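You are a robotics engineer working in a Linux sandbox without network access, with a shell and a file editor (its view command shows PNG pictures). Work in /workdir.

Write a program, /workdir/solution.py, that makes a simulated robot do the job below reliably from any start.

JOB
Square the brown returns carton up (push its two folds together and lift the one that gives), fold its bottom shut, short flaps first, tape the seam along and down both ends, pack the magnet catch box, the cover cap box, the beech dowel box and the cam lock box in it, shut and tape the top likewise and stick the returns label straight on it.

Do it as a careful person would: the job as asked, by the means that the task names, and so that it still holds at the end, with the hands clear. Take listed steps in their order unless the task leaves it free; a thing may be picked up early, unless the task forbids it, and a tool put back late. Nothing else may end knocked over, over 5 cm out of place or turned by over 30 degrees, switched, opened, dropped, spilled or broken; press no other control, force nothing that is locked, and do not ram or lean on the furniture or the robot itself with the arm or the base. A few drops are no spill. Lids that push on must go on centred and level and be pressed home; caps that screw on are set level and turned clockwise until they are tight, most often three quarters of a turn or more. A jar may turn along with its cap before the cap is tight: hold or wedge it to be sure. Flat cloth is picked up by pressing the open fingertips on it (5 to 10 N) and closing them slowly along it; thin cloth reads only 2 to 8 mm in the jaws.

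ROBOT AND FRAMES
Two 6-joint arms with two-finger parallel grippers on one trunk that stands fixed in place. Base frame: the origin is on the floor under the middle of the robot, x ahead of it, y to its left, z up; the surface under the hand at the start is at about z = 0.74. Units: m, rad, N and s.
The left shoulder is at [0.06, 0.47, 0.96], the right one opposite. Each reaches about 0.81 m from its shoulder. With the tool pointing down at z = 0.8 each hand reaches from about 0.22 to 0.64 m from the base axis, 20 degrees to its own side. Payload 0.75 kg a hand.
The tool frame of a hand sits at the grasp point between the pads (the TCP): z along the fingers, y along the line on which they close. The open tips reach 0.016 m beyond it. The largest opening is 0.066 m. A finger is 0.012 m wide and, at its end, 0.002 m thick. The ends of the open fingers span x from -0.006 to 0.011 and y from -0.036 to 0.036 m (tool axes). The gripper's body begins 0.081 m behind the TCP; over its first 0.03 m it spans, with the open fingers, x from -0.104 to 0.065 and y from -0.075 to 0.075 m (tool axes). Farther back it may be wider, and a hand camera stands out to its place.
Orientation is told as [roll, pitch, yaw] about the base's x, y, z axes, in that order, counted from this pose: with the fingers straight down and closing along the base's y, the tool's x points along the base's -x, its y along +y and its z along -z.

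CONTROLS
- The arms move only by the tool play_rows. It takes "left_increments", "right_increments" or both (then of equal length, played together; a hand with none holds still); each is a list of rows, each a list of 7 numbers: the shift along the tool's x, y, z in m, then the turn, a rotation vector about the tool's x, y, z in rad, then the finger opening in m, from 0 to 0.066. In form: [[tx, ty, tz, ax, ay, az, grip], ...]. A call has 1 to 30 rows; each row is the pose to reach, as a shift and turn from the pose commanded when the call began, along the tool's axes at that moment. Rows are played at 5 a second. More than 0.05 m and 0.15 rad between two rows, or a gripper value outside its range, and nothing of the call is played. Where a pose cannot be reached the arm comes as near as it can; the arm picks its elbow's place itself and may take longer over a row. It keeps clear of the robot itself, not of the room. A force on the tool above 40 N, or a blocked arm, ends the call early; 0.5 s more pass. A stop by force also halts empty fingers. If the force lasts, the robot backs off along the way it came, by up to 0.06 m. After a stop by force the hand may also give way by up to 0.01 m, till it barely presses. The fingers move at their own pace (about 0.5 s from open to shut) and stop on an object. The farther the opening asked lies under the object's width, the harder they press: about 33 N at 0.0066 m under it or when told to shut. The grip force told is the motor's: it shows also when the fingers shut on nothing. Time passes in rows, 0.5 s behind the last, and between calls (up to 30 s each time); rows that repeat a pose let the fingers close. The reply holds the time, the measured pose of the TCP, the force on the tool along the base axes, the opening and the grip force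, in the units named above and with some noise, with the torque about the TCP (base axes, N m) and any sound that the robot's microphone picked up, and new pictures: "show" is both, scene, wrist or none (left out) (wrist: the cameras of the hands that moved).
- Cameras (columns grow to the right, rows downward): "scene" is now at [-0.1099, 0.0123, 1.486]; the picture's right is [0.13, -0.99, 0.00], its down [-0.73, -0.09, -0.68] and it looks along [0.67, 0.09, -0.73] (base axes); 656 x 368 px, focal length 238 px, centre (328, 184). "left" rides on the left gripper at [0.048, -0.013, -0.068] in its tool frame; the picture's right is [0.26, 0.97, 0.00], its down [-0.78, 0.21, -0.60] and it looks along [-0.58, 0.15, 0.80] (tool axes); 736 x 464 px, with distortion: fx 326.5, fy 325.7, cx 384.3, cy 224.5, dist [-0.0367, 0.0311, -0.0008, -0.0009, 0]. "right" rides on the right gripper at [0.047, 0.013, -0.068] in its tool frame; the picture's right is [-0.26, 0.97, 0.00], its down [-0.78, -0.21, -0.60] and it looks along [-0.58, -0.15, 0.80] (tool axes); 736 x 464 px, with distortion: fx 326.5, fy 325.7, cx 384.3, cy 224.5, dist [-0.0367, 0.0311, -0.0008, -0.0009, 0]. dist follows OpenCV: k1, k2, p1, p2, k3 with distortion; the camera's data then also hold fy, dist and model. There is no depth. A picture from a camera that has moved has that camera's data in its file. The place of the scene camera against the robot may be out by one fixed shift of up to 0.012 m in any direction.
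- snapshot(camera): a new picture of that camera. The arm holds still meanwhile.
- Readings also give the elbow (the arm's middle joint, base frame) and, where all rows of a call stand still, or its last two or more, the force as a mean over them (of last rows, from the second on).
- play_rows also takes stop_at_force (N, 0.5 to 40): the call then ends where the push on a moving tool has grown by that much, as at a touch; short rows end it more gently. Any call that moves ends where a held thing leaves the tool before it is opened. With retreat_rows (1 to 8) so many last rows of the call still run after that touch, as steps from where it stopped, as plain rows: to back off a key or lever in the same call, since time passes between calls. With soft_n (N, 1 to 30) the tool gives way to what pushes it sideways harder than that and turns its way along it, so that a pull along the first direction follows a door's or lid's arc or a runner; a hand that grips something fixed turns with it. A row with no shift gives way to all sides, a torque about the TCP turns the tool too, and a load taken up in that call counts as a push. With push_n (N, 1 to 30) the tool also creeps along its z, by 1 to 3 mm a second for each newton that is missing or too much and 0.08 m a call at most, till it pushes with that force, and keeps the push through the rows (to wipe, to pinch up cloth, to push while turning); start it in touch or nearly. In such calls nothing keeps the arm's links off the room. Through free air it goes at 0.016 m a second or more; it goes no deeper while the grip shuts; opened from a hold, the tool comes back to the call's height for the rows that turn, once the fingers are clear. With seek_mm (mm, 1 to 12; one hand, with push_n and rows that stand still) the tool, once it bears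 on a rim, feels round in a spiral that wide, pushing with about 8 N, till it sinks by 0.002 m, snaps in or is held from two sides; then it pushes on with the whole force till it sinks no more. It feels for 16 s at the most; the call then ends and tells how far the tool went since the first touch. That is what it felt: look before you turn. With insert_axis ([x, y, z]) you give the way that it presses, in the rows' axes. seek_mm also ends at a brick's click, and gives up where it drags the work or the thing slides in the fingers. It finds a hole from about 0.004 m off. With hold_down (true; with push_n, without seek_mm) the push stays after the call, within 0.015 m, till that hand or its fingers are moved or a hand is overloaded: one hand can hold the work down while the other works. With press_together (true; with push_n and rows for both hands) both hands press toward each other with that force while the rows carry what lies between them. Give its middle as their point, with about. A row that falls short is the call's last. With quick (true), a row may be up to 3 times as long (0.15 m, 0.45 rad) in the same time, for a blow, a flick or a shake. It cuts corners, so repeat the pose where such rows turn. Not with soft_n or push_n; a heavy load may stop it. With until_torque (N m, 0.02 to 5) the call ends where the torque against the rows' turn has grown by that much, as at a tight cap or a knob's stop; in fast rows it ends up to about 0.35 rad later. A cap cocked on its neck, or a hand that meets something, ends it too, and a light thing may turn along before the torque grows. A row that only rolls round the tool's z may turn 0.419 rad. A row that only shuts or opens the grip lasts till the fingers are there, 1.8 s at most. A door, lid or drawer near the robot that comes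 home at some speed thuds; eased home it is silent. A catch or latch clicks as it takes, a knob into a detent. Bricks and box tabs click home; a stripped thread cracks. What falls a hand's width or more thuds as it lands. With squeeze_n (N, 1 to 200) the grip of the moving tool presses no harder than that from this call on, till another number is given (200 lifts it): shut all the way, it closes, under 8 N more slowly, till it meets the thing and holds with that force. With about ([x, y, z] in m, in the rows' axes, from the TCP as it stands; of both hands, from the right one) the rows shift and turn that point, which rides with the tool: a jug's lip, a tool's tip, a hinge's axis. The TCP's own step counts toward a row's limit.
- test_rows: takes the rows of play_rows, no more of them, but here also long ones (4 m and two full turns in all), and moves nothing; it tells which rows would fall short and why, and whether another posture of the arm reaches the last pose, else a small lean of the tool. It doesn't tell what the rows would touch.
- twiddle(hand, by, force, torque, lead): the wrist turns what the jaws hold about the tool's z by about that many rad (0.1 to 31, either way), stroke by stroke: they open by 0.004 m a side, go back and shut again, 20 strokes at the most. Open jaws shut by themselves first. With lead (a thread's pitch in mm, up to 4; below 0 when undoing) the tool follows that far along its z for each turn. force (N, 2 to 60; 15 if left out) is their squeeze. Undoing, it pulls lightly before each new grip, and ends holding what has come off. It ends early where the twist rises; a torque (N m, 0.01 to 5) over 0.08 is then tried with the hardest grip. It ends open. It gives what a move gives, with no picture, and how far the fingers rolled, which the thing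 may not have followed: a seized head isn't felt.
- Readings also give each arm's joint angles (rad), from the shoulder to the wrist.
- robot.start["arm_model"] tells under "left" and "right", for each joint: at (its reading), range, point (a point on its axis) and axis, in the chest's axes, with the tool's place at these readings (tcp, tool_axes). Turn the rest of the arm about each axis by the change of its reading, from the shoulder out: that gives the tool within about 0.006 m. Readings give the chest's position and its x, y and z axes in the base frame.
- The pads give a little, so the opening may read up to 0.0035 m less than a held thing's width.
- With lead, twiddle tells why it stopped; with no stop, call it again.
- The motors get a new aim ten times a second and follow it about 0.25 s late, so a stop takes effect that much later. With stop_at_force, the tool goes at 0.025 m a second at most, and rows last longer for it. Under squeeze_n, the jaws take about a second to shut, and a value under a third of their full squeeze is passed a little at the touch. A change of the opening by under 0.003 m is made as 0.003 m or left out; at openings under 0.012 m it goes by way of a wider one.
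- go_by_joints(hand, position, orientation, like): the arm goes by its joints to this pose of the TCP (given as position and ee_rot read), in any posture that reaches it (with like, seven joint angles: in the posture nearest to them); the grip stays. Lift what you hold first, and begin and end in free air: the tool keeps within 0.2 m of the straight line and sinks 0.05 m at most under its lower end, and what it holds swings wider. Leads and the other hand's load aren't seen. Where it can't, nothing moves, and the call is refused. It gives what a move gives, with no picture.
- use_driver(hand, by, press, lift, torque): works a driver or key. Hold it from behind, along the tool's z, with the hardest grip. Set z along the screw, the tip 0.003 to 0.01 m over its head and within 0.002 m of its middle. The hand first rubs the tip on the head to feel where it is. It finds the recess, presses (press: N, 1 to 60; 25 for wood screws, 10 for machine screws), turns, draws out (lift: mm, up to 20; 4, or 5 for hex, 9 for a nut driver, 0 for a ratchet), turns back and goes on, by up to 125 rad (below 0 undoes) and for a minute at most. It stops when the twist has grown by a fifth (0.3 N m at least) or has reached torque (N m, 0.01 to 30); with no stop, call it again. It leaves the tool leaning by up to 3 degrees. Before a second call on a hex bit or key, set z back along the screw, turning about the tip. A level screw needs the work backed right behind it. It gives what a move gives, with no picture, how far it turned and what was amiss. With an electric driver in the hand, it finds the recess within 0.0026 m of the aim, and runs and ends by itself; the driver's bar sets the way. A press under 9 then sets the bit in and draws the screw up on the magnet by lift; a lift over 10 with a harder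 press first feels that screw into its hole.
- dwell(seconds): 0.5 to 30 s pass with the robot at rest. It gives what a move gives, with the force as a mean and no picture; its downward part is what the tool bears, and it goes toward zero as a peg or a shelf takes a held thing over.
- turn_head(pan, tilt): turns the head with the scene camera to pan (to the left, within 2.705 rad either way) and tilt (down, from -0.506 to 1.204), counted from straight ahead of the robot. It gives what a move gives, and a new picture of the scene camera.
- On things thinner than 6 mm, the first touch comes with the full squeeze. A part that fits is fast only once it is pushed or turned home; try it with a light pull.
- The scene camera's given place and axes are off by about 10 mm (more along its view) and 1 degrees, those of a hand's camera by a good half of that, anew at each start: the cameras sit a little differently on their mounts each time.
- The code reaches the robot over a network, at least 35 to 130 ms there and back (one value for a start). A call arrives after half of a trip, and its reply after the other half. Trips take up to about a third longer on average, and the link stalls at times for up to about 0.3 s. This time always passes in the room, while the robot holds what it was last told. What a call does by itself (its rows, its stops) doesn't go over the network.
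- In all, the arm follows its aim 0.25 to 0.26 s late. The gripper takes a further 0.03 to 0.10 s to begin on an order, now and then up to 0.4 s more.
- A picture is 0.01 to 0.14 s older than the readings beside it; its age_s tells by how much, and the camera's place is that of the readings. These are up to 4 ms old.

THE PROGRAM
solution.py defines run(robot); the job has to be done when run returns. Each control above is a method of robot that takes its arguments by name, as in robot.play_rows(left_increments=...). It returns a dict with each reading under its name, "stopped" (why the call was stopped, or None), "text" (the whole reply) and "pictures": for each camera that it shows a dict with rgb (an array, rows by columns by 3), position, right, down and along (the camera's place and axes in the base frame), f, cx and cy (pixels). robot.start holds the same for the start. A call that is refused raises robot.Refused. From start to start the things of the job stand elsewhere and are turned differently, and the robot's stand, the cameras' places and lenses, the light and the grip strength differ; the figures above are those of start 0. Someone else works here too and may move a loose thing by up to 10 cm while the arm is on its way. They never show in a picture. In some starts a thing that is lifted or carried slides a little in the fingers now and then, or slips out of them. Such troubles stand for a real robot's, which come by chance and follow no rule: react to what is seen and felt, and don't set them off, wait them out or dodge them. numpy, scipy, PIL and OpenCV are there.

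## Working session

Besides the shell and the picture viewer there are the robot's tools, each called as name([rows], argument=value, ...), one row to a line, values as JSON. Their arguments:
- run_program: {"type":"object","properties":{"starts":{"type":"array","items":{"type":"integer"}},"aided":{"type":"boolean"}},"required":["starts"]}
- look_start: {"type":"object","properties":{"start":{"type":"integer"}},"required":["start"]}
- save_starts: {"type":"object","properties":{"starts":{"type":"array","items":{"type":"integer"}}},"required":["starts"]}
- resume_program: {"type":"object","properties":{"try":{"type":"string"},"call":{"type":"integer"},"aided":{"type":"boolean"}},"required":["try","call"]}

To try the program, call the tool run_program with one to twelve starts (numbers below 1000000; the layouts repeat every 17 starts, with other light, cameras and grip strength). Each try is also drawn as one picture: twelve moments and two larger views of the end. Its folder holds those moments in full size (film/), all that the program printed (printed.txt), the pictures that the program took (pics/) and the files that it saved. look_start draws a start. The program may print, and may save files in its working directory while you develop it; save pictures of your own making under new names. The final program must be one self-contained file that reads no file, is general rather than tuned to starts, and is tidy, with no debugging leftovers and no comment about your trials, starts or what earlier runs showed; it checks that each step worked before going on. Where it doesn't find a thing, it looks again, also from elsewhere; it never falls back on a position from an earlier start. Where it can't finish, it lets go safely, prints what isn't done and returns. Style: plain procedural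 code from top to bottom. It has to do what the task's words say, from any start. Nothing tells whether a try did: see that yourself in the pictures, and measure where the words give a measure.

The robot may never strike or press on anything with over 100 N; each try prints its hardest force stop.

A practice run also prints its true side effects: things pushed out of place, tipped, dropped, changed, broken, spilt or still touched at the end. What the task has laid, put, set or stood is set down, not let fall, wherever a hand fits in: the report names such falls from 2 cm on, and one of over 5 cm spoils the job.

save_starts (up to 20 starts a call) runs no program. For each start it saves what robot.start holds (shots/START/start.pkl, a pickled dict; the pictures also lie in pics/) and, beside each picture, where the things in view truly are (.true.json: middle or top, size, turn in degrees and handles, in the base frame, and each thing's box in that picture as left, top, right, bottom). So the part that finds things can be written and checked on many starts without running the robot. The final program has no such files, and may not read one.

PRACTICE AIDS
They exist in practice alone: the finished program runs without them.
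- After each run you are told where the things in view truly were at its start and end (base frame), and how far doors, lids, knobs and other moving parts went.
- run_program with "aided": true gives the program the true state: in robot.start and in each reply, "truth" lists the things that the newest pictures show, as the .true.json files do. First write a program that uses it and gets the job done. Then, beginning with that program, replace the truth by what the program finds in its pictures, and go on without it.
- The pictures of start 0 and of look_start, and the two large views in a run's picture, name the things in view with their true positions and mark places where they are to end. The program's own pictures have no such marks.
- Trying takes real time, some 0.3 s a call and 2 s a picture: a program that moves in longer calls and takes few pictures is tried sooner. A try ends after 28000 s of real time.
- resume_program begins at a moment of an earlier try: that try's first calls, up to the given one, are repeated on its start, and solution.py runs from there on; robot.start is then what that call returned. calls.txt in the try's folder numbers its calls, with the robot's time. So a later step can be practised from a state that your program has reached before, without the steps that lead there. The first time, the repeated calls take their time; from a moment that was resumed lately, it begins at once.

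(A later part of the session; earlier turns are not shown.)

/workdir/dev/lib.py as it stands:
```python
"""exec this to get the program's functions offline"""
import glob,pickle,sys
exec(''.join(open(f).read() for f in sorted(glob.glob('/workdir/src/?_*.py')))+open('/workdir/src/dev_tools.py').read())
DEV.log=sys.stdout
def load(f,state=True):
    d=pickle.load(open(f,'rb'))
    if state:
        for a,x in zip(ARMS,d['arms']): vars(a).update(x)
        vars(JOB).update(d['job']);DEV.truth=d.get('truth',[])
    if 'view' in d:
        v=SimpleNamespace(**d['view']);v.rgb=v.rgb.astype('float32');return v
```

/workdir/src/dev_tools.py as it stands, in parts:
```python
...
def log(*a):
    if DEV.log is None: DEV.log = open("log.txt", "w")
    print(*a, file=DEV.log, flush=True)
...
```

```bash
cd /workdir && cat > dev/t4.py <<'E'
import re,sys,glob
for run in sys.argv[1:]:
 for d in sorted(glob.glob(f'runs/{run}_start*')):
  s=d.split('start')[1]
  for which in ('tape_shut','tape_shut2'):
    on=False; rows=[]; pend=''
    for l in open(d+'/log.txt'):
        if l.startswith('== '): on=l.split()[1]==which
        if not on: continue
        m=re.match(r'  R \[(\S+) (\S+)\] o \[(\S+) (\S+)\] off \[(\S+) (\S+) (\S+)\] \S+ \S+ w(\S+) T(\S+)',l)
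        if m:
            x,z,ox,oz,fx,fy,fz,w,T=map(float,m.groups())
            rows.append((x,z,x+ox+fx,z+oz+fz,T,w,pend)); pend=''
            if x==-92:
                out=[]
                for key in ((-121,-36),(-121,-18),(-121,-2),(-119,10),(-113,20),(-97,22),(-92,14)):
                    r=[r for r in rows if r[:2]==key]
                    if r: r=r[-1]; out.append('%4d,%3d T%3d%s'%(r[2],r[3],r[4]*100,'*' if 'S' in r[6] else ' '))
                print(run,s.rjust(3),which[9:] or '1','|'.join(out)); rows=[]
        elif 'heard' in l and '!!' in l:
            pend+=''.join(w.strip()[0].upper() for w in l.split('heard:')[1].split(','))
E
python3 dev/t4.py 082 083
```

```text
082 102 1  -88,-18 T 56 | -99,  0 T 15 |-100, 12 T 17 | -96, 21 T -4 | -86, 21 T-12 | -91, 14 T-44 
082 104 1  -88,-18 T 71 | -96,  1 T 18 | -98, 12 T 21 | -97, 20 T  9 | -83, 24 T -3 | -91, 17 T-67 
082 104 1  -87,-18 T 56 | -93,  3 T 12 | -97, 13 T 27 | -97, 20 T -3 | -83, 21 T -1 | -90, 16 T-66 
082 104 1  -90,-19 T 46 | -96,  1 T  3 | -97, 13 T 14 | -96, 21 T 11 | -82, 23 T-12 | -91, 16 T-62 
082 106 1  -99,-18 T 63 | -99,  0 T 16 |-100, 11 T 28 | -98, 20 T 10 | -85, 20 T -2 | -89, 16 T-48 
082 108 1  -89,-18 T 52 | -97,  1 T 17 | -99, 11 T  2 | -96, 20 T 10 | -84, 21 T -3 | -91, 15 T-35 
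082 109 1  -87,-19 T 60 | -97,  2 T 11 | -99,  8 T 28 | -94, 20 T  2 | -86, 22 T-25 | -89, 17 T-59 
082 110 1  -96,-17 T 57 | -98,  1 T  3 | -99, 12 T 12 | -95, 19 T-10 | -84, 23 T -2 | -92, 15 T-42 
082 111 1  -98,-18 T 51 | -99,  0 T  0 |-100, 13 T 14 | -96, 18 T -2 | -85, 23 T -5 | -92, 14 T-40 
082 114 1  -89,-19 T 59 | -99,  0 T 13 |-100, 13 T 10 | -98, 20 T -5 | -84, 21 T-19 | -91, 15 T-67 
082 117 1  -98,-18 T 66 | -99,  2 T  1 |-100, 11 T 28 | -97, 18 T 17 | -84, 23 T -6 | -90, 16 T-62 
082 118 1  -87,-17 T 69 | -98,  2 T 16 |-100, 12 T 12 | -99, 18 T  7 | -86, 22 T-11 | -90, 16 T-56 
082 118 2  -88,-16 T 60 | -99, -1 T 15 |-100, 12 T 18 | -95, 18 T  8 | -83, 21 T  1 | -90, 16 T-61 
082 118 2  -85,-17 T 63 | -99, -2 T 11 |-100, 11 T 23 | -94, 20 T  4 | -85, 23 T -7 | -89, 17 T-50 
082 118 2  -88,-15 T 52 | -99, -2 T  8 |-100, 11 T  9 | -94, 20 T  4 | -85, 22 T -7 | -89, 16 T-51 
082 118 2  -88,-18 T 63 | -98,  0 T 13 |-100,  9 T 26 | -94, 21 T 14 | -85, 22 T -7 | -90, 17 T-52 
083 102 1 -106,-36 T 50 |-106,-18 T 61 |-105,  0 T 25 | -97, 15 T  5 | -96, 20 T  2 | -84, 22 T -3 | -94, 12 T-43 
083 102 2 -105,-34 T 43 |-104,-20 T 41 |-104, -1 T 24 |-100, 14 T 14 | -94, 19 T  2 | -85, 21 T-16 | -92, 13 T-39 
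083 102 2 -109,-34 T 40 |-109,-20 T 51 |-108,  1 T 25 |-102, 10 T  4 | -98, 20 T  3 | -86, 23 T-13 | -96, 12 T-30 
083 102 2 -104,-33 T 44 |-104,-20 T 53 |-104,  2 T 15 |-100, 10 T 18 | -92, 22 T  2 | -83, 21 T-12 | -93, 12 T-46 
083 102 2 -108,-35 T 43 |-108,-17 T 42 |-107, -3 T 22 |-101, 13 T 19 | -97, 18 T  5 | -86, 21 T-19 | -95, 13 T-42 
083 103 1 -105,-35 T 53 |-106,-17 T 57 |-105, -2 T 28 |-100, 14 T 15 | -97, 19 T  8 | -84, 24 T-17 | -92, 14 T-51 
083 103 2 -109,-36 T 41*|-110,-19 T 53 |-109,  1 T 25 |-103, 13 T 10 | -98, 21 T -4 | -85, 22 T -4 | -95, 13 T-47 
083 104 1  -91,-35 T 53 | -92,-17 T 54 | -97, -1 T 11 | -97,  9 T 14 | -95, 22 T 15 | -84, 24 T-10 | -90, 17 T-50*
083 104 1 -107,-35 T 56 |-107,-17 T 51 |-107, -2 T 13 |-106, 10 T  9 |-101, 21 T -2 | -88, 23 T-18 | -95, 15 T-63*
083 104 1 -104,-35 T 48 |-104,-17 T 48 |-104, -2 T 33 |-101, 11 T 35 | -94, 20 T  3 | -85, 20 T-12 | -90, 15 T-44*
083 104 1  -92,-35 T 59 | -91,-16 T 42 | -96, -3 T  6 | -97, 10 T 17 | -96, 21 T  7 | -83, 24 T -6 | -89, 17 T-61 
083 105 1 -105,-35 T 63 |-104,-17 T 43 |-104, -3 T 16 |-101, 13 T 25 | -96, 20 T-13 | -84, 21 T-14 | -89, 14 T-62*
083 105 1 -107,-36 T 55 |-106,-18 T 56 |-106, -2 T 28 |-102, 13 T 18 | -97, 18 T 21 | -84, 19 T-10 | -90, 14 T-53 
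083 105 1 -108,-35 T 55 |-108,-18 T 52 |-107, -1 T 30 |-103, 13 T 27 | -95, 19 T  4 | -83, 20 T  5 | -92, 14 T-60 
083 105 2  -83,-36 T 81 | -82,-15 T 63 | -98, -3 T 16 |-101, 10 T 33 |-101, 18 T 32 | -97, 23 T 30 |-106,  7 T 61 
083 105 2  -94, 10 T 80 
083 107 1  -90,-32 T 56 | -90,-19 T 41 | -96,  0 T -1 | -98, 10 T 22 | -97, 19 T  9 | -86, 22 T -9 | -90, 16 T-40*
083 107 1 -110,-34 T 45 |-109,-17 T 40 |-108, -4 T 28 |-102, 13 T  2 | -98, 21 T -1 | -85, 22 T-15 | -94, 12 T-39*
083 107 1 -103,-36 T 46 |-104,-17 T 52 |-103, -3 T 24 | -98, 13 T  9 | -94, 19 T  5 | -83, 21 T -1 | -91, 13 T-42*
083 109 1 -106,-35 T 56 |-107,-16 T 50 |-106, -3 T 37 |-100, 13 T -6 | -96, 19 T  3 | -84, 21 T -9 | -89, 14 T-52 
083 109 2 -112,-38 T 38 |-111,-18 T 48 |-111,  1 T  8 |-104, 13 T  7 |-103, 22 T -6 | -90, 21 T -7 | -93, 14 T-37*
083 109 2 -111,-35 T 43 |-110,-19 T 47 |-110, -1 T 24 |-103, 13 T  2 |-102, 19 T 11 | -88, 22 T -5 | -95, 13 T-38 
083 113 1 -104,-35 T 49 |-105,-18 T 53 |-104, -1 T 32 | -97, 14 T  1 | -94, 19 T  3 | -83, 21 T -7 | -91, 12 T-43 
083 113 2 -107,-34 T 45 |-107,-19 T 41 |-107, -2 T 21 |-100, 13 T 14 | -98, 20 T 10 | -86, 21 T-11 | -93, 12 T-48*
083 113 2 -109,-35 T 36 |-107,-18 T 48 |-106, -2 T 12 |-103, 13 T  1 |-103, 20 T  3 | -88, 20 T-11 | -95, 12 T-41 
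083 115 1 -113,-35 T 39 |-113,-18 T 50 |-112,  0 T 26 |-103, 13 T  2 |-104, 20 T  7 | -87, 21 T -9 | -95, 12 T-44*
083 115 1 -110,-36 T 46 |-109,-17 T 48 |-109, -4 T 27 |-102, 13 T 21 | -98, 21 T-10 | -87, 19 T-14 | -92, 13 T-56*
083 115 1 -109,-33 T 57 |-109,-20 T 61 |-110, -2 T 23 |-105, 12 T  7 |-102, 20 T 17 | -87, 22 T-14 | -95, 14 T-68*
083 115 1 -105,-37 T 47 |-105,-17 T 56 |-104, -3 T 25 | -99, 16 T 15 | -94, 20 T 12 | -83, 19 T  0 | -91, 13 T-49*
083 116 1 -109,-33 T 49 |-109,-19 T 46 |-108, -2 T 36 | -99, 17 T  3 | -99, 19 T  0 | -86, 23 T -9 | -96, 13 T-42 
083 116 2 -112,-33 T 36 |-111,-18 T 48 |-111, -3 T 25 |-103, 13 T  3 |-102, 19 T  4 | -90, 23 T -4 | -94, 13 T-28 
083 117 1 -107,-35 T 56 |-107,-18 T 51 |-107, -1 T 31 |-105, 11 T 51 | -96, 21 T -4 | -83, 23 T-11 | -90, 17 T-79 
```

```bash
cd /workdir && dev/tp 083 116 1 60 | awk '{printf "%s;", ($1=="R") ? $2" "$3" T"$(NF-1) : $0}' | sed 's/  */ /g' | cut -c1-1500; echo; echo; dev/tp 083 115 1 22 | awk '{printf "%s;", ($1=="R") ? $2" "$3" "$(NF-1) : $0}' | sed 's/  */ /g'; ls runs/083_start115/ | head -40; ls runs/083_start115/pics | tail -20
```

```text
 in hand 0.68 1 [4 1 1 -0 -2 -9] w21.6; taping 1.00 turned 1; in hand 0.56 1 [6 1 0 0 98 -11] w21.6; taping 0.91 turned 6;[-126 -48] TT-0.05;[-121 -48] TT0.35; rip;[-121 -48] TT0.32;[-121 -36] TT0.49; rip;[-121 -18] TT0.46;[-121 -2] TT0.36;[-119 10] TT0.03;[-113 20] TT0.13;[-113 20] TT0.00;[-97 22] TT-0.09; rip;[-92 14] TT-0.42; rip;[-70 14] TT-0.27; rip;[-45 14] TT-0.25;[-40 14] TT0.01; rip;[-20 14] TT0.00; rip;[10 14] TT0.14; rip;[40 14] TT-0.03; rip;[70 14] TT0.16; rip;[92 14] TT0.17; rip;[98 14] TT0.39;[105 14] TT0.20;[117 16] TT-0.16;[130 14] TT-0.23;[130 0] TT-0.16;[128 -12] TT-0.22;[121 -14] TT-0.43; rip;[121 -28] TT-0.50;[121 -28] TT-0.25;[121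 -42] TT-0.46; rip;[121 -56] TT-0.37; cut -50 [0 0] w22.0 T-0.37; snap; cut -44 [0 0] w22.3 T-0.43;


 in hand 0.66 1 [4 1 3 -0 27 -6] w21.7; taping 1.00 turned 2; in hand 0.34 18 [9 2 -3 20 872 -11] w21.7; taping -inf turned 50; in hand 0.65 1 [3 1 2 -0 17 -5] w21.7; taping 1.00 turned 1; in hand 0.46 18 [4 2 1 13 760 -22] w21.7; taping -inf turned 44; in hand 0.65 1 [4 1 1 -0 30 -7] w21.7; taping 1.00 turned 2; in hand 0.60 1 [4 1 1 -0 55 -8] w21.7; taping 1.00 turned 3;[-126 -48] T-0.13; rip;[-121 -48] T0.30;[-121 -36] T0.39;[-121 -18] T0.50;[-121 -2] T0.26;[-119 10] T0.02;[-113 20] T0.06;[-113 20] T0.07;[-97 22] T-0.09;calls.txt
ck_calibrate.pkl
ck_fold_shut.pkl
ck_look_round.pkl
ck_make_room.pkl
ck_square_up.pkl
ck_tape_shut.pkl
ck_turn_upside_down.pkl
film
film.png
log.txt
pics
printed.txt
rows.pkl
solution.py
v001s_.pkl
v002s_calibrate.pkl
v003l_calibrate.pkl
v004l_calibrate.pkl
v005l_calibrate.pkl
v006l_calibrate.pkl
v007l_calibrate.pkl
v008l_calibrate.pkl
v009l_calibrate.pkl
v010l_calibrate.pkl
v011l_calibrate.pkl
v012l_calibrate.pkl
v013r_calibrate.pkl
v014r_calibrate.pkl
v015r_calibrate.pkl
v016r_calibrate.pkl
v017r_calibrate.pkl
v018r_calibrate.pkl
v019r_calibrate.pkl
v020r_calibrate.pkl
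v021r_calibrate.pkl
v022r_calibrate.pkl
v023s_calibrate.pkl
v024s_look_round.pkl
v025l_look_round.pkl
505_right.json
505_right.png
514_right.json
514_right.png
525_right.json
525_right.png
543_scene.json
543_scene.png
545_scene.json
545_scene.png
548_scene.json
548_scene.png
552_right.json
552_right.png
558_right.json
558_right.png
562_right.json
562_right.png
574_right.json
574_right.png
```

```bash
cd /workdir && cat > dev/t5.py <<'E'
import re,sys,glob
for run in sys.argv[1:]:
 for d in sorted(glob.glob(f'runs/{run}_start*')):
  s=d.split('start')[1]
  for which in ('tape_shut','tape_shut2'):
    on=False; cur=''; pend=''
    for l in open(d+'/log.txt'):
        if l.startswith('== '): on=l.split()[1]==which
        if not on: continue
        m=re.match(r'  R \[(\S+) (\S+)\] o \[(\S+) (\S+)\] off \[(\S+) (\S+) (\S+)\] \S+ \S+ w(\S+) T(\S+)',l)
        if m:
            x,z,ox,oz,fx,fy,fz,w,T=map(float,m.groups())
            k={(-126,-48):'o',(-121,-48):'_',(-121,-36):'a',(-121,-18):'b',(-126,-18):'x',(-121,-2):'c',(-119,10):'d',(-113,20):'e',(-97,22):'f',(-92,14):'G'}.get((x,z))
            if k: cur+=k+pend
            pend=''
            if x==-92:
                print(run,s.rjust(3),which[9:] or '1',cur, 'FAIL' if 'GS' in cur else ''); cur=''
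        elif 'heard' in l and '!!' in l:
            pend+=''.join(w.strip()[0].upper() for w in l.split('heard:')[1].split(','))
        elif 'TROUBLE' in l:
            if cur: print(run,s.rjust(3),which[9:] or '1',cur+'+'+pend,'T'); cur=''
            pend=''
E
python3 dev/t5.py 082 083 | cut -c1-70
```

```text
082 102 1 o__R____bRcdeefGR 
082 104 1 o_______bRcdeefGR 
082 104 1 oS_______bRcdefGR 
082 104 1 oS____________bRcdeRefG 
082 104 2 o_R_SR+ T
082 104 2 oS__RSR+ T
082 104 2 oS__R_______+ T
082 104 2 oS__RSR+ T
082 106 1 o_________bcdefGR 
082 106 2 o_R_SR+ T
082 106 2 oS_R____________+ T
082 106 2 oS_R___SR+ T
082 106 2 oS_R___SR+ T
082 108 1 o___________bcdefGR 
082 108 2 o__R__SR+ T
082 108 2 oS_R__SR+ T
082 108 2 oS__RSR+ T
082 108 2 oS_R_SR+ T
082 109 1 o_______bRcdefGR 
082 109 2 o__R________+ T
082 109 2 oS__R_SR+ T
082 109 2 oS__R__SR+ T
082 109 2 oS__R_SR+ T
082 110 1 o________bcdefGR 
082 111 1 o__R_______bRcdeefGR 
082 111 2 o__R_SR+ T
082 111 2 oS_R_____SR+ T
082 111 2 oS__R_________+ T
082 111 2 oS___R___SR+ T
082 114 1 o_______bcdeefGR 
082 117 1 o________bcdefRG 
082 117 2 ooooo+ T
082 117 2 ooooo+ T
082 117 2 ooooo+ T
082 117 2 ooooo+ T
082 118 1 o__________bRcdefGR 
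082 118 2 o___R____________bcdefG 
082 118 2 o_bxoo__R__________bcdefG 
082 118 2 o___R_________bcdefG 
082 118 2 o__R__________bcdefG 
083 102 1 o___aRbRcdeefGR 
083 102 2 o___RaRbcdeefGR 
083 102 2 oS__RabRcdeefGR 
083 102 2 oS___RaRbcdeefGR 
083 102 2 oS__RabcdefGR 
083 103 1 o___aRbcdeefGR 
083 103 2 o__RaSRbRcdReefGR 
083 104 1 o___abxoo_____abRcdefGSR FAIL
083 104 1 oR___abxo_RabcdefGSR FAIL
083 104 1 oR___abRcdefGSR FAIL
083 104 1 oR___abxoo_____abRcdeRfG 
083 105 1 o___aRbcdeefGSR FAIL
083 105 1 oR___aRbcdefGR 
083 105 1 oS___aRbcRdeefGR 
083 105 2 o___abxoo_____abxoo_______abxoo_______abx+ T
083 105 2 o___abxo_abxo_______abRcdefRG 
083 105 2 G 
083 107 1 o___abxoo_____aRbcdefGSR FAIL
083 107 1 oR___abxo_RabcdSR+ T
083 107 1 oR__RabcdefGSR FAIL
083 107 1 oR___aRbcdefGSR FAIL
083 109 1 o___aRbcdefGR 
083 109 2 o_RabcdeefGSR FAIL
083 109 2 oR_RabRcdefGR 
083 113 1 o___aRbcdeefGR 
083 113 2 o__RabcdeefGSR FAIL
083 113 2 oR__RabSRxo_RabcdeefGR 
083 115 1 o_RabcdeefGSR FAIL
083 115 1 oR__RabcdefGSR FAIL
083 115 1 oR___abxo_RabcdeefGSR FAIL
083 115 1 oR___aRbcdefGSR FAIL
083 116 1 o__RabRcdeefGR 
083 116 2 o_RabcdefGR 
083 117 1 o___aRbcRdefGR 
```

View /workdir/runs/083_start115/film.png

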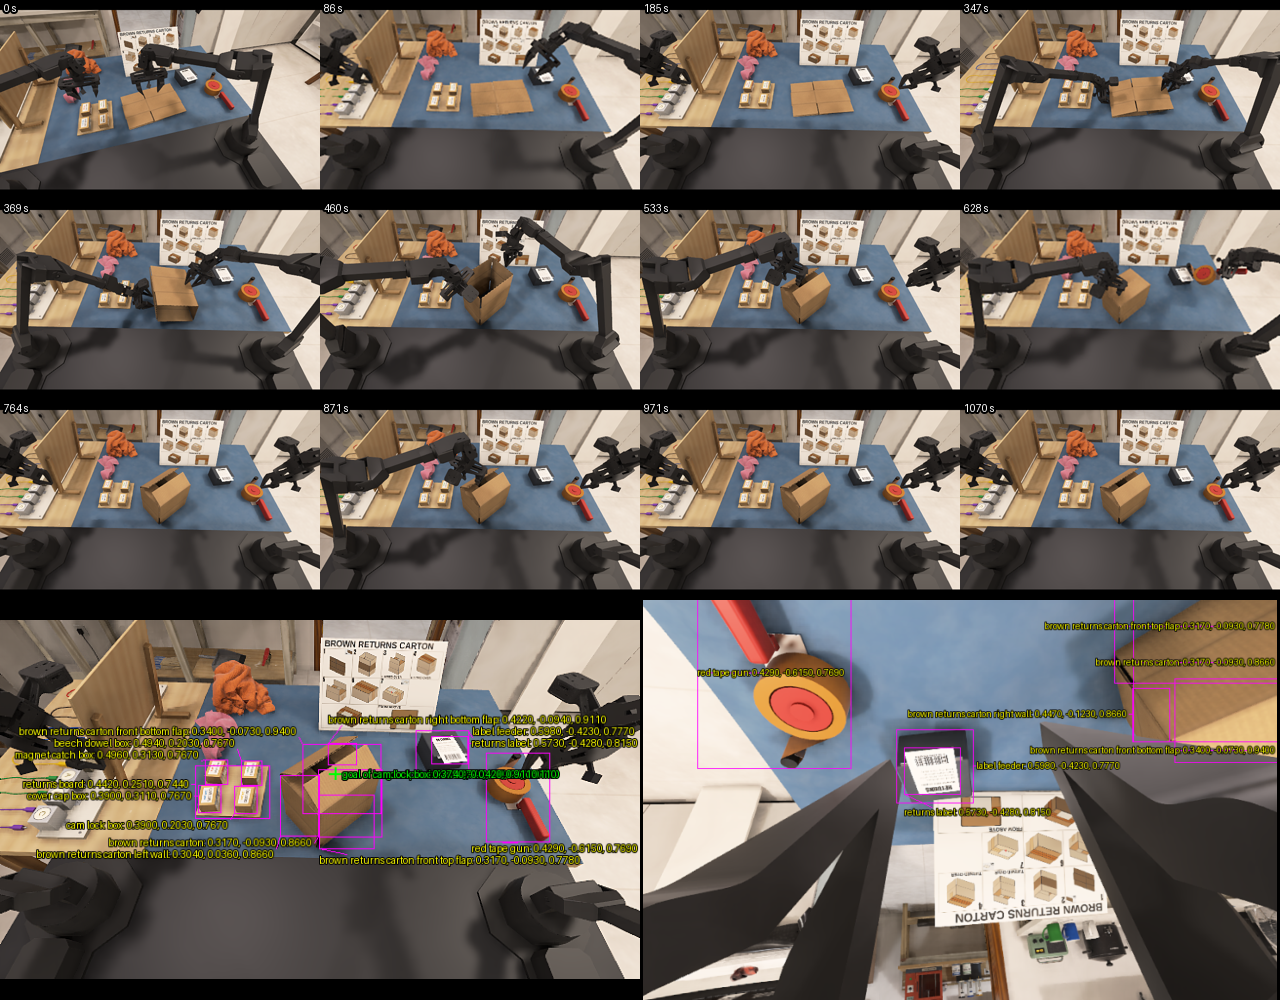

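```bash
cd /workdir && cat dev/w1.py; ls runs/083_start115/v*.pkl | tail -32 | xargs -n1 basename | tr '\n' ' '; grep -n "heard" runs/083_start115/log.txt | head -5 | cut -c1-200
```

```text
# rectify the end walls / top from scene views
exec(open('/workdir/dev/lib.py').read())
ims=[]
for f in sys.argv[2:]:
    f=sorted(glob.glob(f))[-1]; v=load(f); K,phi,fl=true_carton()
    fr=carton_at(JOB.stand,JOB.roll,skew=JOB.skew)
    side={'B':1,'A':-1}[sys.argv[1]]
    u,w=np.meshgrid(np.arange(-0.085,0.085,0.0005),np.arange(0.06,-0.06,-0.0005))
    pts=put(fr@shift(side*END)@spin(Z,-JOB.skew),np.stack([0*u,u,w],-1).reshape(-1,3))
    px=project(v,pts).reshape(*u.shape,2).astype('float32')
    im=cv2.remap(v.rgb,px[...,0],px[...,1],cv2.INTER_CUBIC).clip(0,255).astype('uint8').copy()
    for k in range(-5,6): cv2.line(im,(0,120+20*k),(8,120+20*k),(255,255,255))
    cv2.putText(im,f.split('start')[1][:14]+' r%d'%JOB.roll,(12,12),0,0.4,(255,255,255)); ims.append(im)
while len(ims)%4: ims.append(ims[0]*0)
cv2.imwrite('dev/v.png',np.vstack([np.hstack(ims[k:k+4]) for k in range(0,len(ims),4)])[...,::-1])
v080r_tape_shut.pkl v081r_tape_shut.pkl v082r_tape_shut.pkl v083r_tape_shut.pkl v084r_tape_shut.pkl v085r_tape_shut.pkl v086r_tape_shut.pkl v087r_tape_shut.pkl v088r_tape_shut.pkl v089r_seat.pkl v090s_tape_shut.pkl v091s_tape_shut.pkl v092s_tape_shut.pkl v093r_tape_shut.pkl v094r_tape_shut.pkl v095r_tape_shut.pkl v096r_seat.pkl v097s_tape_shut.pkl v098s_tape_shut.pkl v099s_tape_shut.pkl v100r_tape_shut.pkl v101r_tape_shut.pkl v102r_tape_shut.pkl v103r_seat.pkl v104r_seat.pkl v105s_tape_shut.pkl v106s_tape_shut.pkl v107s_tape_shut.pkl v108r_tape_shut.pkl v109r_tape_shut.pkl v110r_tape_shut.pkl v111r_seat.pkl 747:    !! None heard: rip
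765:    !! None heard: snap, rip
772:    !! None heard: rip
821:    !! None heard: rip
837:    !! None heard: snap, rip
```

```bash
cd /workdir && cat dev/u1.py; python3 - <<'E'
exec(open('/workdir/dev/lib.py').read())
ims=[]
for f in ['runs/083_start115/v089r_seat.pkl','runs/083_start115/v096r_seat.pkl']:
    v=load(f); ims.append(v.rgb.clip(0,255).astype('uint8'))
row=np.hstack(ims)
ims=[]
for f in ['runs/083_start115/v090s_tape_shut.pkl','runs/083_start115/v105s_tape_shut.pkl']:
    v=load(f); im=v.rgb.clip(0,255).astype('uint8')[120:270,230:468]; ims.append(cv2.resize(im,(736,464),interpolation=cv2.INTER_CUBIC))
cv2.imwrite('dev/v.png',np.vstack([row,np.hstack(ims)])[...,::-1])
E
```

```text
exec(open('/workdir/dev/lib.py').read())
ims=[]
for f in sys.argv[1:]:
    v=load(glob.glob(f)[0]);ims.append(cv2.resize(v.rgb.astype('uint8'),(512,322),interpolation=cv2.INTER_AREA))
n=3 if len(ims)>4 else 2
while len(ims)%n: ims.append(ims[0]*0)
cv2.imwrite('/workdir/dev/v.png',np.vstack([np.hstack(ims[k:k+n]) for k in range(0,len(ims),n)])[...,::-1])
```

View /workdir/dev/v.png

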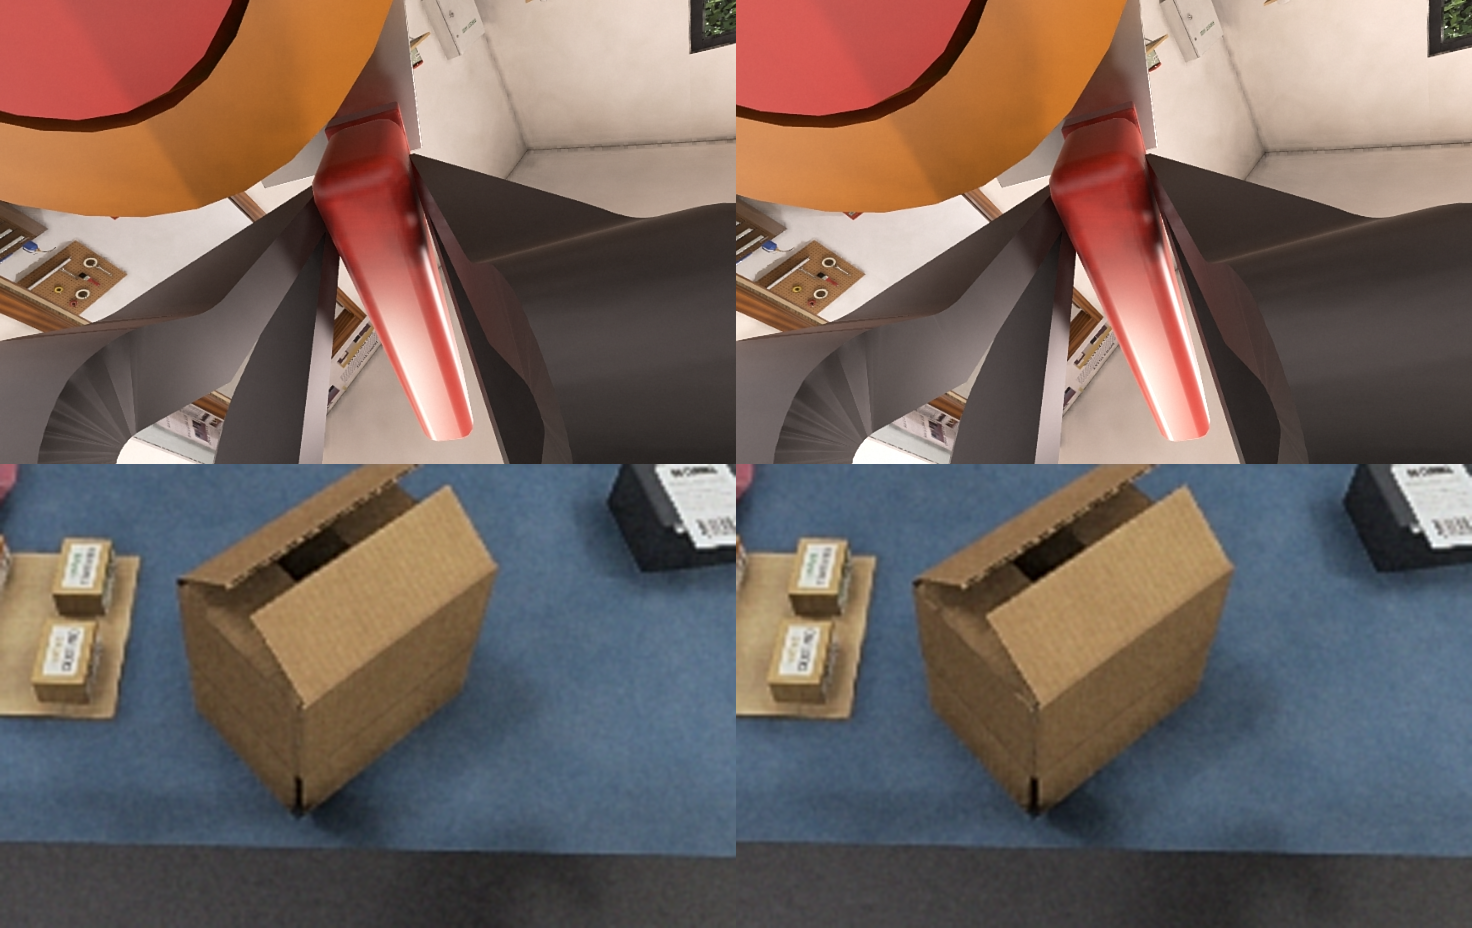

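```bash
cd /workdir && sed -n 1,408p src/a_core.py | sed -n '150,408p'
```

```text
    wrist = T[:3, 3] - HAND * T[:3, 2] - arm.shoulder - arm.error[6:9]
    upper, crook = np.linalg.norm(UPPER_ARM), math.atan2(UPPER_ARM[0], UPPER_ARM[2])
    cosine = (wrist @ wrist - upper ** 2 - FOREARM ** 2) / (2 * upper * FOREARM)
    if abs(cosine) > 1:
        return []
    waist, bend = math.atan2(wrist[1], wrist[0]), math.acos(cosine)
    lean = (math.atan2(math.hypot(wrist[0], wrist[1]), wrist[2])
            - math.atan2(FOREARM * math.sin(bend), upper + FOREARM * math.cos(bend)))
    M = (cv2.Rodrigues(Z * waist)[0] @ cv2.Rodrigues(Y * (lean + bend))[0]).T @ T[:3, :3]
    found = []
    for way in (1, -1):
        roll, twirl = math.atan2(way * M[1, 2], way * M[0, 2]), math.atan2(way * M[2, 1], -way * M[2, 0])
        pitch = way * math.acos(np.clip(M[2, 2], -1, 1))
        found.append(vec(-arm.side * waist, lean - crook, bend + crook, -arm.side * roll, pitch, -arm.side * twirl)
                     - arm.error[:6])
    return found


def leeway(q):
    """How far the joints are from their limits and the elbow from being stretched."""
    return min(np.min(q - JOINT_LOW), np.min(JOINT_HIGH - q), np.min(q[..., 2]) - 0.35)


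def posture_near(arm, T, near):
    found = postures(arm, T)
    return min(found, key=lambda q: np.abs(q - near).sum()) if found else None


def best_posture(arm, poses):
    """The leeway and the first posture of the best way to pass through the poses without flipping the wrist."""
    best = (-math.inf, None)
    for first in postures(arm, poses[0]):
        q, room = first, leeway(first)
        for T in poses[1:]:
            following = posture_near(arm, T, q)
            if following is None or np.abs(following - q).max() > 2.0:
                room = -math.inf
                break
            q, room = following, min(room, leeway(following))
        if min(room, 0.3) > min(best[0], 0.3):
            best = (room, first)
    return best


def burden(arm, q, load=NO_LOAD):
    """The torque on the shoulder from the weight of the arm and of a load, which is a mass and its place in the hand."""
    (shoulder, _, elbow, wrist, *_), axes, T = chain(arm, q)
    masses = ((0.8, 0.2 * shoulder + 0.8 * elbow), (0.8, 0.4 * elbow + 0.6 * wrist), (0.75, wrist + 0.07 * T[:3, 2]),
              (0.1, put(T, (-0.08, 0, -0.125))), (load[0], put(T, load[1])))
    return 9.8 * np.cross(axes[1], Z) @ sum(mass * (point - shoulder) for mass, point in masses)


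def lag(arm, q):
    """By how much the command has to lead readings q against gravity, joint friction and the wanted push."""
    (points, axes, T), weight = chain(arm, q), burden(arm, q)

    def torque(force, point):
        return np.sum(axes * np.cross(point - points, force), axis=1)

    sag = vec(0, -0.0035 - 0.00275 * weight, -0.0055, 0, 0, 0)
    effort = torque(arm.push, put(T, arm.point)) + torque(9.8 * arm.load[0] * Z, put(T, arm.load[1]))
    friction = vec(0.003, 0.0075 + 0.0017 * abs(weight + effort[1]), 0.0085, 0.004, 0.0045, 0.004)
    return sag + 0.9 * friction * arm.drag + effort / STIFFNESS + arm.trim


def take(reply):
    """Notes the readings of a reply."""
    for arm in ARMS:
        arm.q = np.delete(np.array(reply[arm.name + "_joint angles"], float), 2)
        arm.pose = tool_at(arm, arm.q)
        arm.force = np.array(reply[arm.name + "_force"], float)
        arm.torque = np.array(reply[arm.name + "_torque"], float)  #D
        arm.width = reply[arm.name + "_gripper_width"]
    return reply


def relax(arm):
    """Takes the tool's pose for its goal."""
    arm.trim, arm.drag, arm.push = np.zeros(6), np.zeros(6), np.zeros(3)
    arm.aim, arm.goal = arm.q, arm.pose


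def rest_where_it_is(arm):
    """After a stop the robot commands the pose that the arm has."""
    relax(arm)
    arm.sent = chain(arm, arm.q + lag(arm, arm.q))[2]


def commands_for(arm, poses, push):
    """The commanded poses that bring the tool through the poses, while its push changes evenly to the given one."""
    commands, first_push = [], arm.push
    for count, T in enumerate(poses, 1):
        q = posture_near(arm, T, arm.aim)
        if q is None or leeway(q) < 0 or np.abs(q - arm.aim).max() > 1.0:
            raise Trouble(f"the {arm.name} arm cannot reach {T[:3, 3].round(3)}")
        arm.drag = np.clip(arm.drag + (q - arm.aim) / 0.0015, -1, 1)
        arm.trim = arm.trim * np.exp(-np.abs(q - arm.aim).max() / 0.3)
        arm.push = first_push + (push - first_push) * count / len(poses)
        arm.aim, arm.goal = q, T
        commands.append(chain(arm, q + lag(arm, q))[2])
    return commands


def send(arms, tracks, **options):
    """Plays one list of commanded poses for each arm, with rows put in where a step is too long."""
    rows, last = [], [arm.sent for arm in arms]
    for row in zip(*tracks):
        steps = [twist_of(inverse(A) @ B) for A, B in zip(last, row)]
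        parts = max(int(max(np.linalg.norm(s[:3]) / 0.048, np.linalg.norm(s[3:]) / 0.145)) + 1 for s in steps)
        rows += [[blend(A, B, k / parts) for A, B in zip(last, row)] for k in range(1, parts + 1)]
        last = row
    for first in range(0, len(rows), 30):
        batch = rows[first:first + 30]
        increments = {arm.name + "_increments": [[*map(float, twist_of(inverse(arm.sent) @ row[k])), float(arm.grip)]
                                                 for row in batch] for k, arm in enumerate(arms)}
        try:
            reply = take(JOB.robot.play_rows(**increments, **options))
        except JOB.robot.Refused as why:
            raise Trouble(f"a move is refused: {why}") from why
        for arm, T in zip(arms, batch[-1]):
            arm.sent = T
        JOB.heard += reply["text"].partition("heard:")[2].partition("\n")[0]
        trace(arms, reply)  #D
        if reply["stopped"] or "out of reach" in reply["text"]:
            for arm in arms:
                rest_where_it_is(arm)
            raise (Lost if "left the tool" in reply["text"] else Trouble)(reply["stopped"] or "a pose is out of reach")


def glide(*legs, speed=0.12, **options):
    """Moves the arms together. Each leg is (arm, poses) or (arm, poses, push), with equally many poses."""
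    arms = [leg[0] for leg in legs]
    tracks, last = [[] for _ in legs], [arm.goal for arm in arms]
    for row in zip(*(leg[1] for leg in legs)):
        steps = [twist_of(inverse(A) @ B) for A, B in zip(last, row)]
        length = max(max(np.linalg.norm(s[:3]), 0.2 * np.linalg.norm(s[3:])) for s in steps)
        parts = max(1, math.ceil(length / (0.2 * speed) - 0.01))
        for track, A, B in zip(tracks, last, row):
            track += [blend(A, B, k / parts) for k in range(1, parts + 1)]
        last = row
    pushes = [leg[2] if len(leg) > 2 else leg[0].push for leg in legs]
    send(arms, [commands_for(*each) for each in zip(arms, tracks, pushes)], **options)


def move(arm, *poses, speed=0.12, push=None, **options):
    glide((arm, poses, arm.push if push is None else push), speed=speed, **options)


def set_grip(arm, opening, **options):
    arm.grip = opening
    send([arm], [[arm.sent]], **options)


def miss(arm):
    """From the tool's goal to where it is."""
    return arm.pose[:3, 3] - arm.goal[:3, 3]


def settle(*arms, within=0.002):
    """Trims the commands of arms in free air until their tools are at their goals."""
    for _ in range(3):
        off = [arm for arm in arms if np.linalg.norm(miss(arm)) > within or np.abs(arm.aim - arm.q).max() > 0.012]
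        if not off:
            return
        for arm in off:
            wanting = arm.aim - arm.q
            arm.drag = np.where(np.abs(wanting) > 0.0012, np.sign(wanting), arm.drag)
            arm.trim = arm.trim + np.where(np.abs(wanting) > 0.0012, 0.6 * wanting, 0)
        glide(*((arm, [arm.goal]) for arm in off))


def give_way(arm, way):
    """Moves the tool's goal, along a way, to where the tool is."""
    arm.goal = pose(unit(way) * (miss(arm) @ unit(way))) @ arm.goal


def feel(*legs):
    """Moves each arm, given with a step, on by such steps until something holds it back. That is then its goal.

    Friction alone may keep an arm two steps behind, but does not make the force grow.
    """
    free, least = legs, {arm.name: math.inf for arm, _ in legs}
    for _ in range(16):
        glide(*((arm, [pose(step) @ arm.goal]) for arm, step in free))
        still_free = []
        for arm, step in free:
            behind, force = -miss(arm) @ step / (step @ step), -arm.force @ unit(step)
            least[arm.name] = min(least[arm.name], force)
            if behind < 1.2 or (behind < 3.2 and force < least[arm.name] + 4.5):
                still_free.append((arm, step))
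        free = still_free
        if not free:
            for arm, step in legs:
                give_way(arm, step)
            return
    raise Trouble("the fingers feel nothing where they should")


def joint_path(stops, step):
    """Postures by way of the stops. The two roll joints stand still while the wrist is nearly straight."""
    way = [stops[0]]
    for start, goal in zip(stops, stops[1:]):
        bent = 0.3 * (np.abs(goal - start)[3:].max() > 0.01)
        first, last = (np.r_[q[:4], math.copysign(max(abs(q[4]), bent), q[4]), q[5]] for q in (start, goal))
        way.append(first)
        if first[4] * last[4] < 0:
            crossing = [first + (last - first) * (first[4] - bend) / (first[4] - last[4])
                        for bend in np.sign(first[4]) * vec(0.3, -0.3)]
            way += [np.where(np.isin(range(6), (3, 5)), np.mean(crossing, axis=0), q) for q in crossing]
        way += [last, goal]
    return np.concatenate([np.linspace(A, B, 2 + int(np.abs(B - A).max() / step))[1:] for A, B in zip(way, way[1:])])


def follow(arm, stops):
    """Goes by way of postures, which may flip the wrist. Waits at each so as not to cut the corner, and ends slowly."""
    arm.trim, arm.push, commands = np.zeros(6), np.zeros(3), []
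    for stop in stops:
        commands += commands[-1:]
        path = joint_path([arm.aim, stop], 0.015)
        tools, last = [chain(arm, q)[2] for q in path], chain(arm, arm.aim)[2]
        for k, q in enumerate(path):
            following = min(k + 1, len(path) - 1)
            step = twist_of(inverse(last) @ tools[following])
            pace = max(np.linalg.norm(step[:3]) / 0.045, np.linalg.norm(step[3:]) / 0.135, np.abs(path[following] - arm.aim).max() / 0.18)
            if following == k or pace > min(1 - 2 * arm.load[0], 0.35 + 2 * np.abs(stops[-1] - q).max()):
                arm.drag = np.clip(arm.drag + (q - arm.aim) / 0.0015, -1, 1)
                arm.aim, last = q, tools[k]
                commands.append(chain(arm, q + lag(arm, q))[2])
    arm.goal = tool_at(arm, arm.aim)
    send([arm], [commands])
    if np.abs(arm.q - arm.aim).max() > 0.25:
        log("    WRONG BRANCH", arm.q.round(2), arm.aim.round(2))  #D
        go_by_joints(arm, arm.aim)
    log("    ARRIVE %.1f" % (1000 * np.linalg.norm(miss(arm)))) if np.linalg.norm(miss(arm)) > 0.008 else None  #D
    if np.linalg.norm(miss(arm)) > 0.02:
        raise Trouble(f"something holds the {arm.name} arm back")


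def go_by_joints(arm, q):
    """Lets the robot find its own way to a posture, after which the commanded pose is known exactly."""
    command = chain(arm, q + lag(arm, q))[2]
    angles = Rotation.from_matrix(command[:3, :3] @ DOWN[:3, :3].T).as_euler("xyz")
    try:
        reply = take(JOB.robot.go_by_joints(hand=arm.name, position=command[:3, 3].tolist(), orientation=angles.tolist(),
                                            like=np.insert(q, 2, 0.0).tolist()))
    except JOB.robot.Refused:
        reply = {"stopped": "refused"}
    arm.aim, arm.goal, arm.sent = q, tool_at(arm, q), command
    if reply["stopped"]:
        rest_where_it_is(arm)
        raise Trouble(f"the {arm.name} arm did not get to {command[:3, 3].round(3)}")


def fingers(tips, heading, lean, roll=0.0):
    """The pose with the fingertips at a place, leaning from straight down toward a heading.

    With no roll the fingers are side by side and the small camera is under them.
    """
    return pose(tips) @ spin(Z, heading) @ spin(Y, -lean) @ DOWN @ spin(Z, roll) @ shift(z=-TIP)
```

```bash
cd /workdir && sed -n 60,124p src/dev_tools.py; cat dev/build.py | head -40
```

```text
            if t:
                p = c + 0.002 * out + sg * h * Z; f = math.radians(t["now"]); flaps[k[0] + e[0]] = t["now"]
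                A += [p, p + 0.038 * (sg * math.cos(f) * Z - math.sin(f) * out)]; B += [t["pivot"], t["centre"]]
    if len(A) < 4: return None, phi, flaps
    A, B = np.array(A), np.array(B, float)
    u, _, vt = np.linalg.svd((B - B.mean(0)).T @ (A - A.mean(0))); R = u @ np.diag([1, 1, np.linalg.det(u @ vt)]) @ vt
    return pose(B.mean(0) - R @ A.mean(0), R), phi, flaps
def true_flat():
    K, phi, _ = true_carton()
    c = put(K, 0.075 * vec(math.cos(math.radians(phi)), -math.sin(math.radians(phi)), 0))
    return on_table(c[0], c[1], yaw_of(K) - 90)
def checkpoint(name):
    DEV.tag = name
    log("==", name, "call", DEV.calls, "t=%.0f" % DEV.clock, "real %.0f" % (time.time() - DEV.t0))
    with open("ck_%s.pkl" % name, "wb") as f:
        pickle.dump({"name": name, "truth": DEV.truth, "calls": DEV.calls, "arms": [dict(vars(a)) for a in ARMS], "job": {k: v for k, v in vars(JOB).items() if k != "robot"}}, f)
def dev_run(robot, steps):
    DEV.t0 = time.time()
    robot = Counted(robot)
    names = [s.__name__ + "2" * (s in steps[:k]) for k, s in enumerate(steps)]
    steps = list(zip(steps, names))
    if RESUME:
        ck = pickle.loads(zlib.decompress(base64.b64decode(RESUME)))
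        for a, d in zip(ARMS, ck["arms"]): vars(a).update(d)
        vars(JOB).update(ck["job"]); JOB.robot = robot; DEV.calls = ck["calls"]; DEV.truth = ck.get("truth", [])
        steps = steps[names.index(FIRST or ck["name"]):]
    else:
        begin(robot)
    try:
        for s, name in steps:
            checkpoint(name)
            persist(s)
            if name == LAST: break
        checkpoint("end")
    except Exception:
        tb = traceback.format_exc().strip().split("\n"); log("FAILED", tb[-1], [l.split(", ", 1)[1] for l in tb if l.startswith("  File")][-6:]); print("FAILED", tb[-1])
    with open("rows.pkl", "wb") as f: pickle.dump(DEV.rows, f)
def spy(arm, eye, target, low=0.79):
    best = None
    for h in range(0, 360, 15):
        T = aiming(arm, np.array(eye, float), target, h) @ np.eye(4)
        for roll in range(0, 360, 15):
            T = aiming(arm, np.array(eye, float), target, h); room, q = best_posture(arm, [T])
            z = min(put(T, p)[2] for p in ((0, 0.04, 0.016), (0, -0.04, 0.016), (0, 0.075, -0.09), (0, -0.075, -0.09), (-0.104, 0, -0.12), (0, 0, -0.2)))
            if z > low and room > 0.05 and (best is None or min(room, 0.3) + z > best[0]): best = (min(room, 0.3) + z, T, q)
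            break
    if best is None: raise Trouble("no spy pose")
    swing(arm, best[1], best[2])
def true_stand():
    K, phi, _ = true_carton()
    x = K[:3, 0] if JOB.stand[:3, 0] @ K[:3, 0] > 0 else -K[:3, 0]
    return on_table(K[0, 3], K[1, 3], math.degrees(math.atan2(x[1], x[0])))
def true_things():
    JOB.blocks = getattr(JOB, "blocks", {})
    for t in DEV.truth:
        key = {"label feeder": "feeder", "returns board": "board", "red tape gun": "gun"}.get(t["name"], t["name"] if t["name"].endswith(" box") else None)
        if key: s = t["size"]; JOB.blocks[key] = [block(on_table(*t["centre"][:2], t["yaw"]), (-s[0] / 2, -s[1] / 2, 0), (s[0] / 2, s[1] / 2, t["foot_top_z"][1] - TABLE))]
def compare_carton(stand, roll, skew, flaps, share):
    K, phi, fl = true_carton()
    text = "    carton r%d (%.3f %.3f %.1f) skew %.1f flaps %s share %.2f" % (roll, *stand[:2, 3], yaw_of(stand), skew, fmt(flaps[int(roll == 180)], 1, 0), share)
    if K is not None: text += " ERR %s %.1f skew %.1f" % (fmt((stand - K)[:2, 3], 1000), wrap(yaw_of(stand) - yaw_of(K), 180), phi - 90)
    log(text)
def gun_true():
    t = true("red tape gun")
    return pose(t["centre"]) @ spin(Z, t["yaw"]) @ shift(0.0343 + 0.1074, 0.008 - 0.0624)
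"""build.py exp.py [-r ck.pkl] [-f first] [-l last]: dev build;  build.py --final: the clean program"""
import argparse,glob,pickle,base64,zlib,re
a=argparse.ArgumentParser();a.add_argument('exp',nargs='?');a.add_argument('-r');a.add_argument('-f');a.add_argument('-l');a.add_argument('-c',type=int);a.add_argument('--final',action='store_true');a.add_argument('-o',default='/workdir/solution.py')
a=a.parse_args()
parts=[f for f in sorted(glob.glob('/workdir/src/?_*.py'))]
s=''.join(open(f).read() for f in parts)
if a.final:
    s=''.join(l for l in s.splitlines(True) if not l.rstrip().endswith('#D'))
    s=re.sub(r'\n{4,}','\n\n\n',s).rstrip()+'\n'
else:
    ck=''
    if a.r:
        d=pickle.load(open(a.r,'rb'));d.pop('view',0);d.pop('pic',0);d.setdefault('calls',a.c);d.setdefault('name','');b=pickle.dumps(d);ck=base64.b64encode(zlib.compress(b)).decode();print('resume',a.r.split('/')[-2],'call',pickle.loads(b)['calls'])
    s+=open('/workdir/src/dev_tools.py').read()+'RESUME, FIRST, LAST = %r, %r, %r\n'%(ck,a.f,a.l)
    s+=open(a.exp).read() if a.exp else 'def run(robot): dev_run(robot, [s for s, _ in STEPS])\n'
compile(s,'solution.py','exec');open(a.o,'w').write(s)
```

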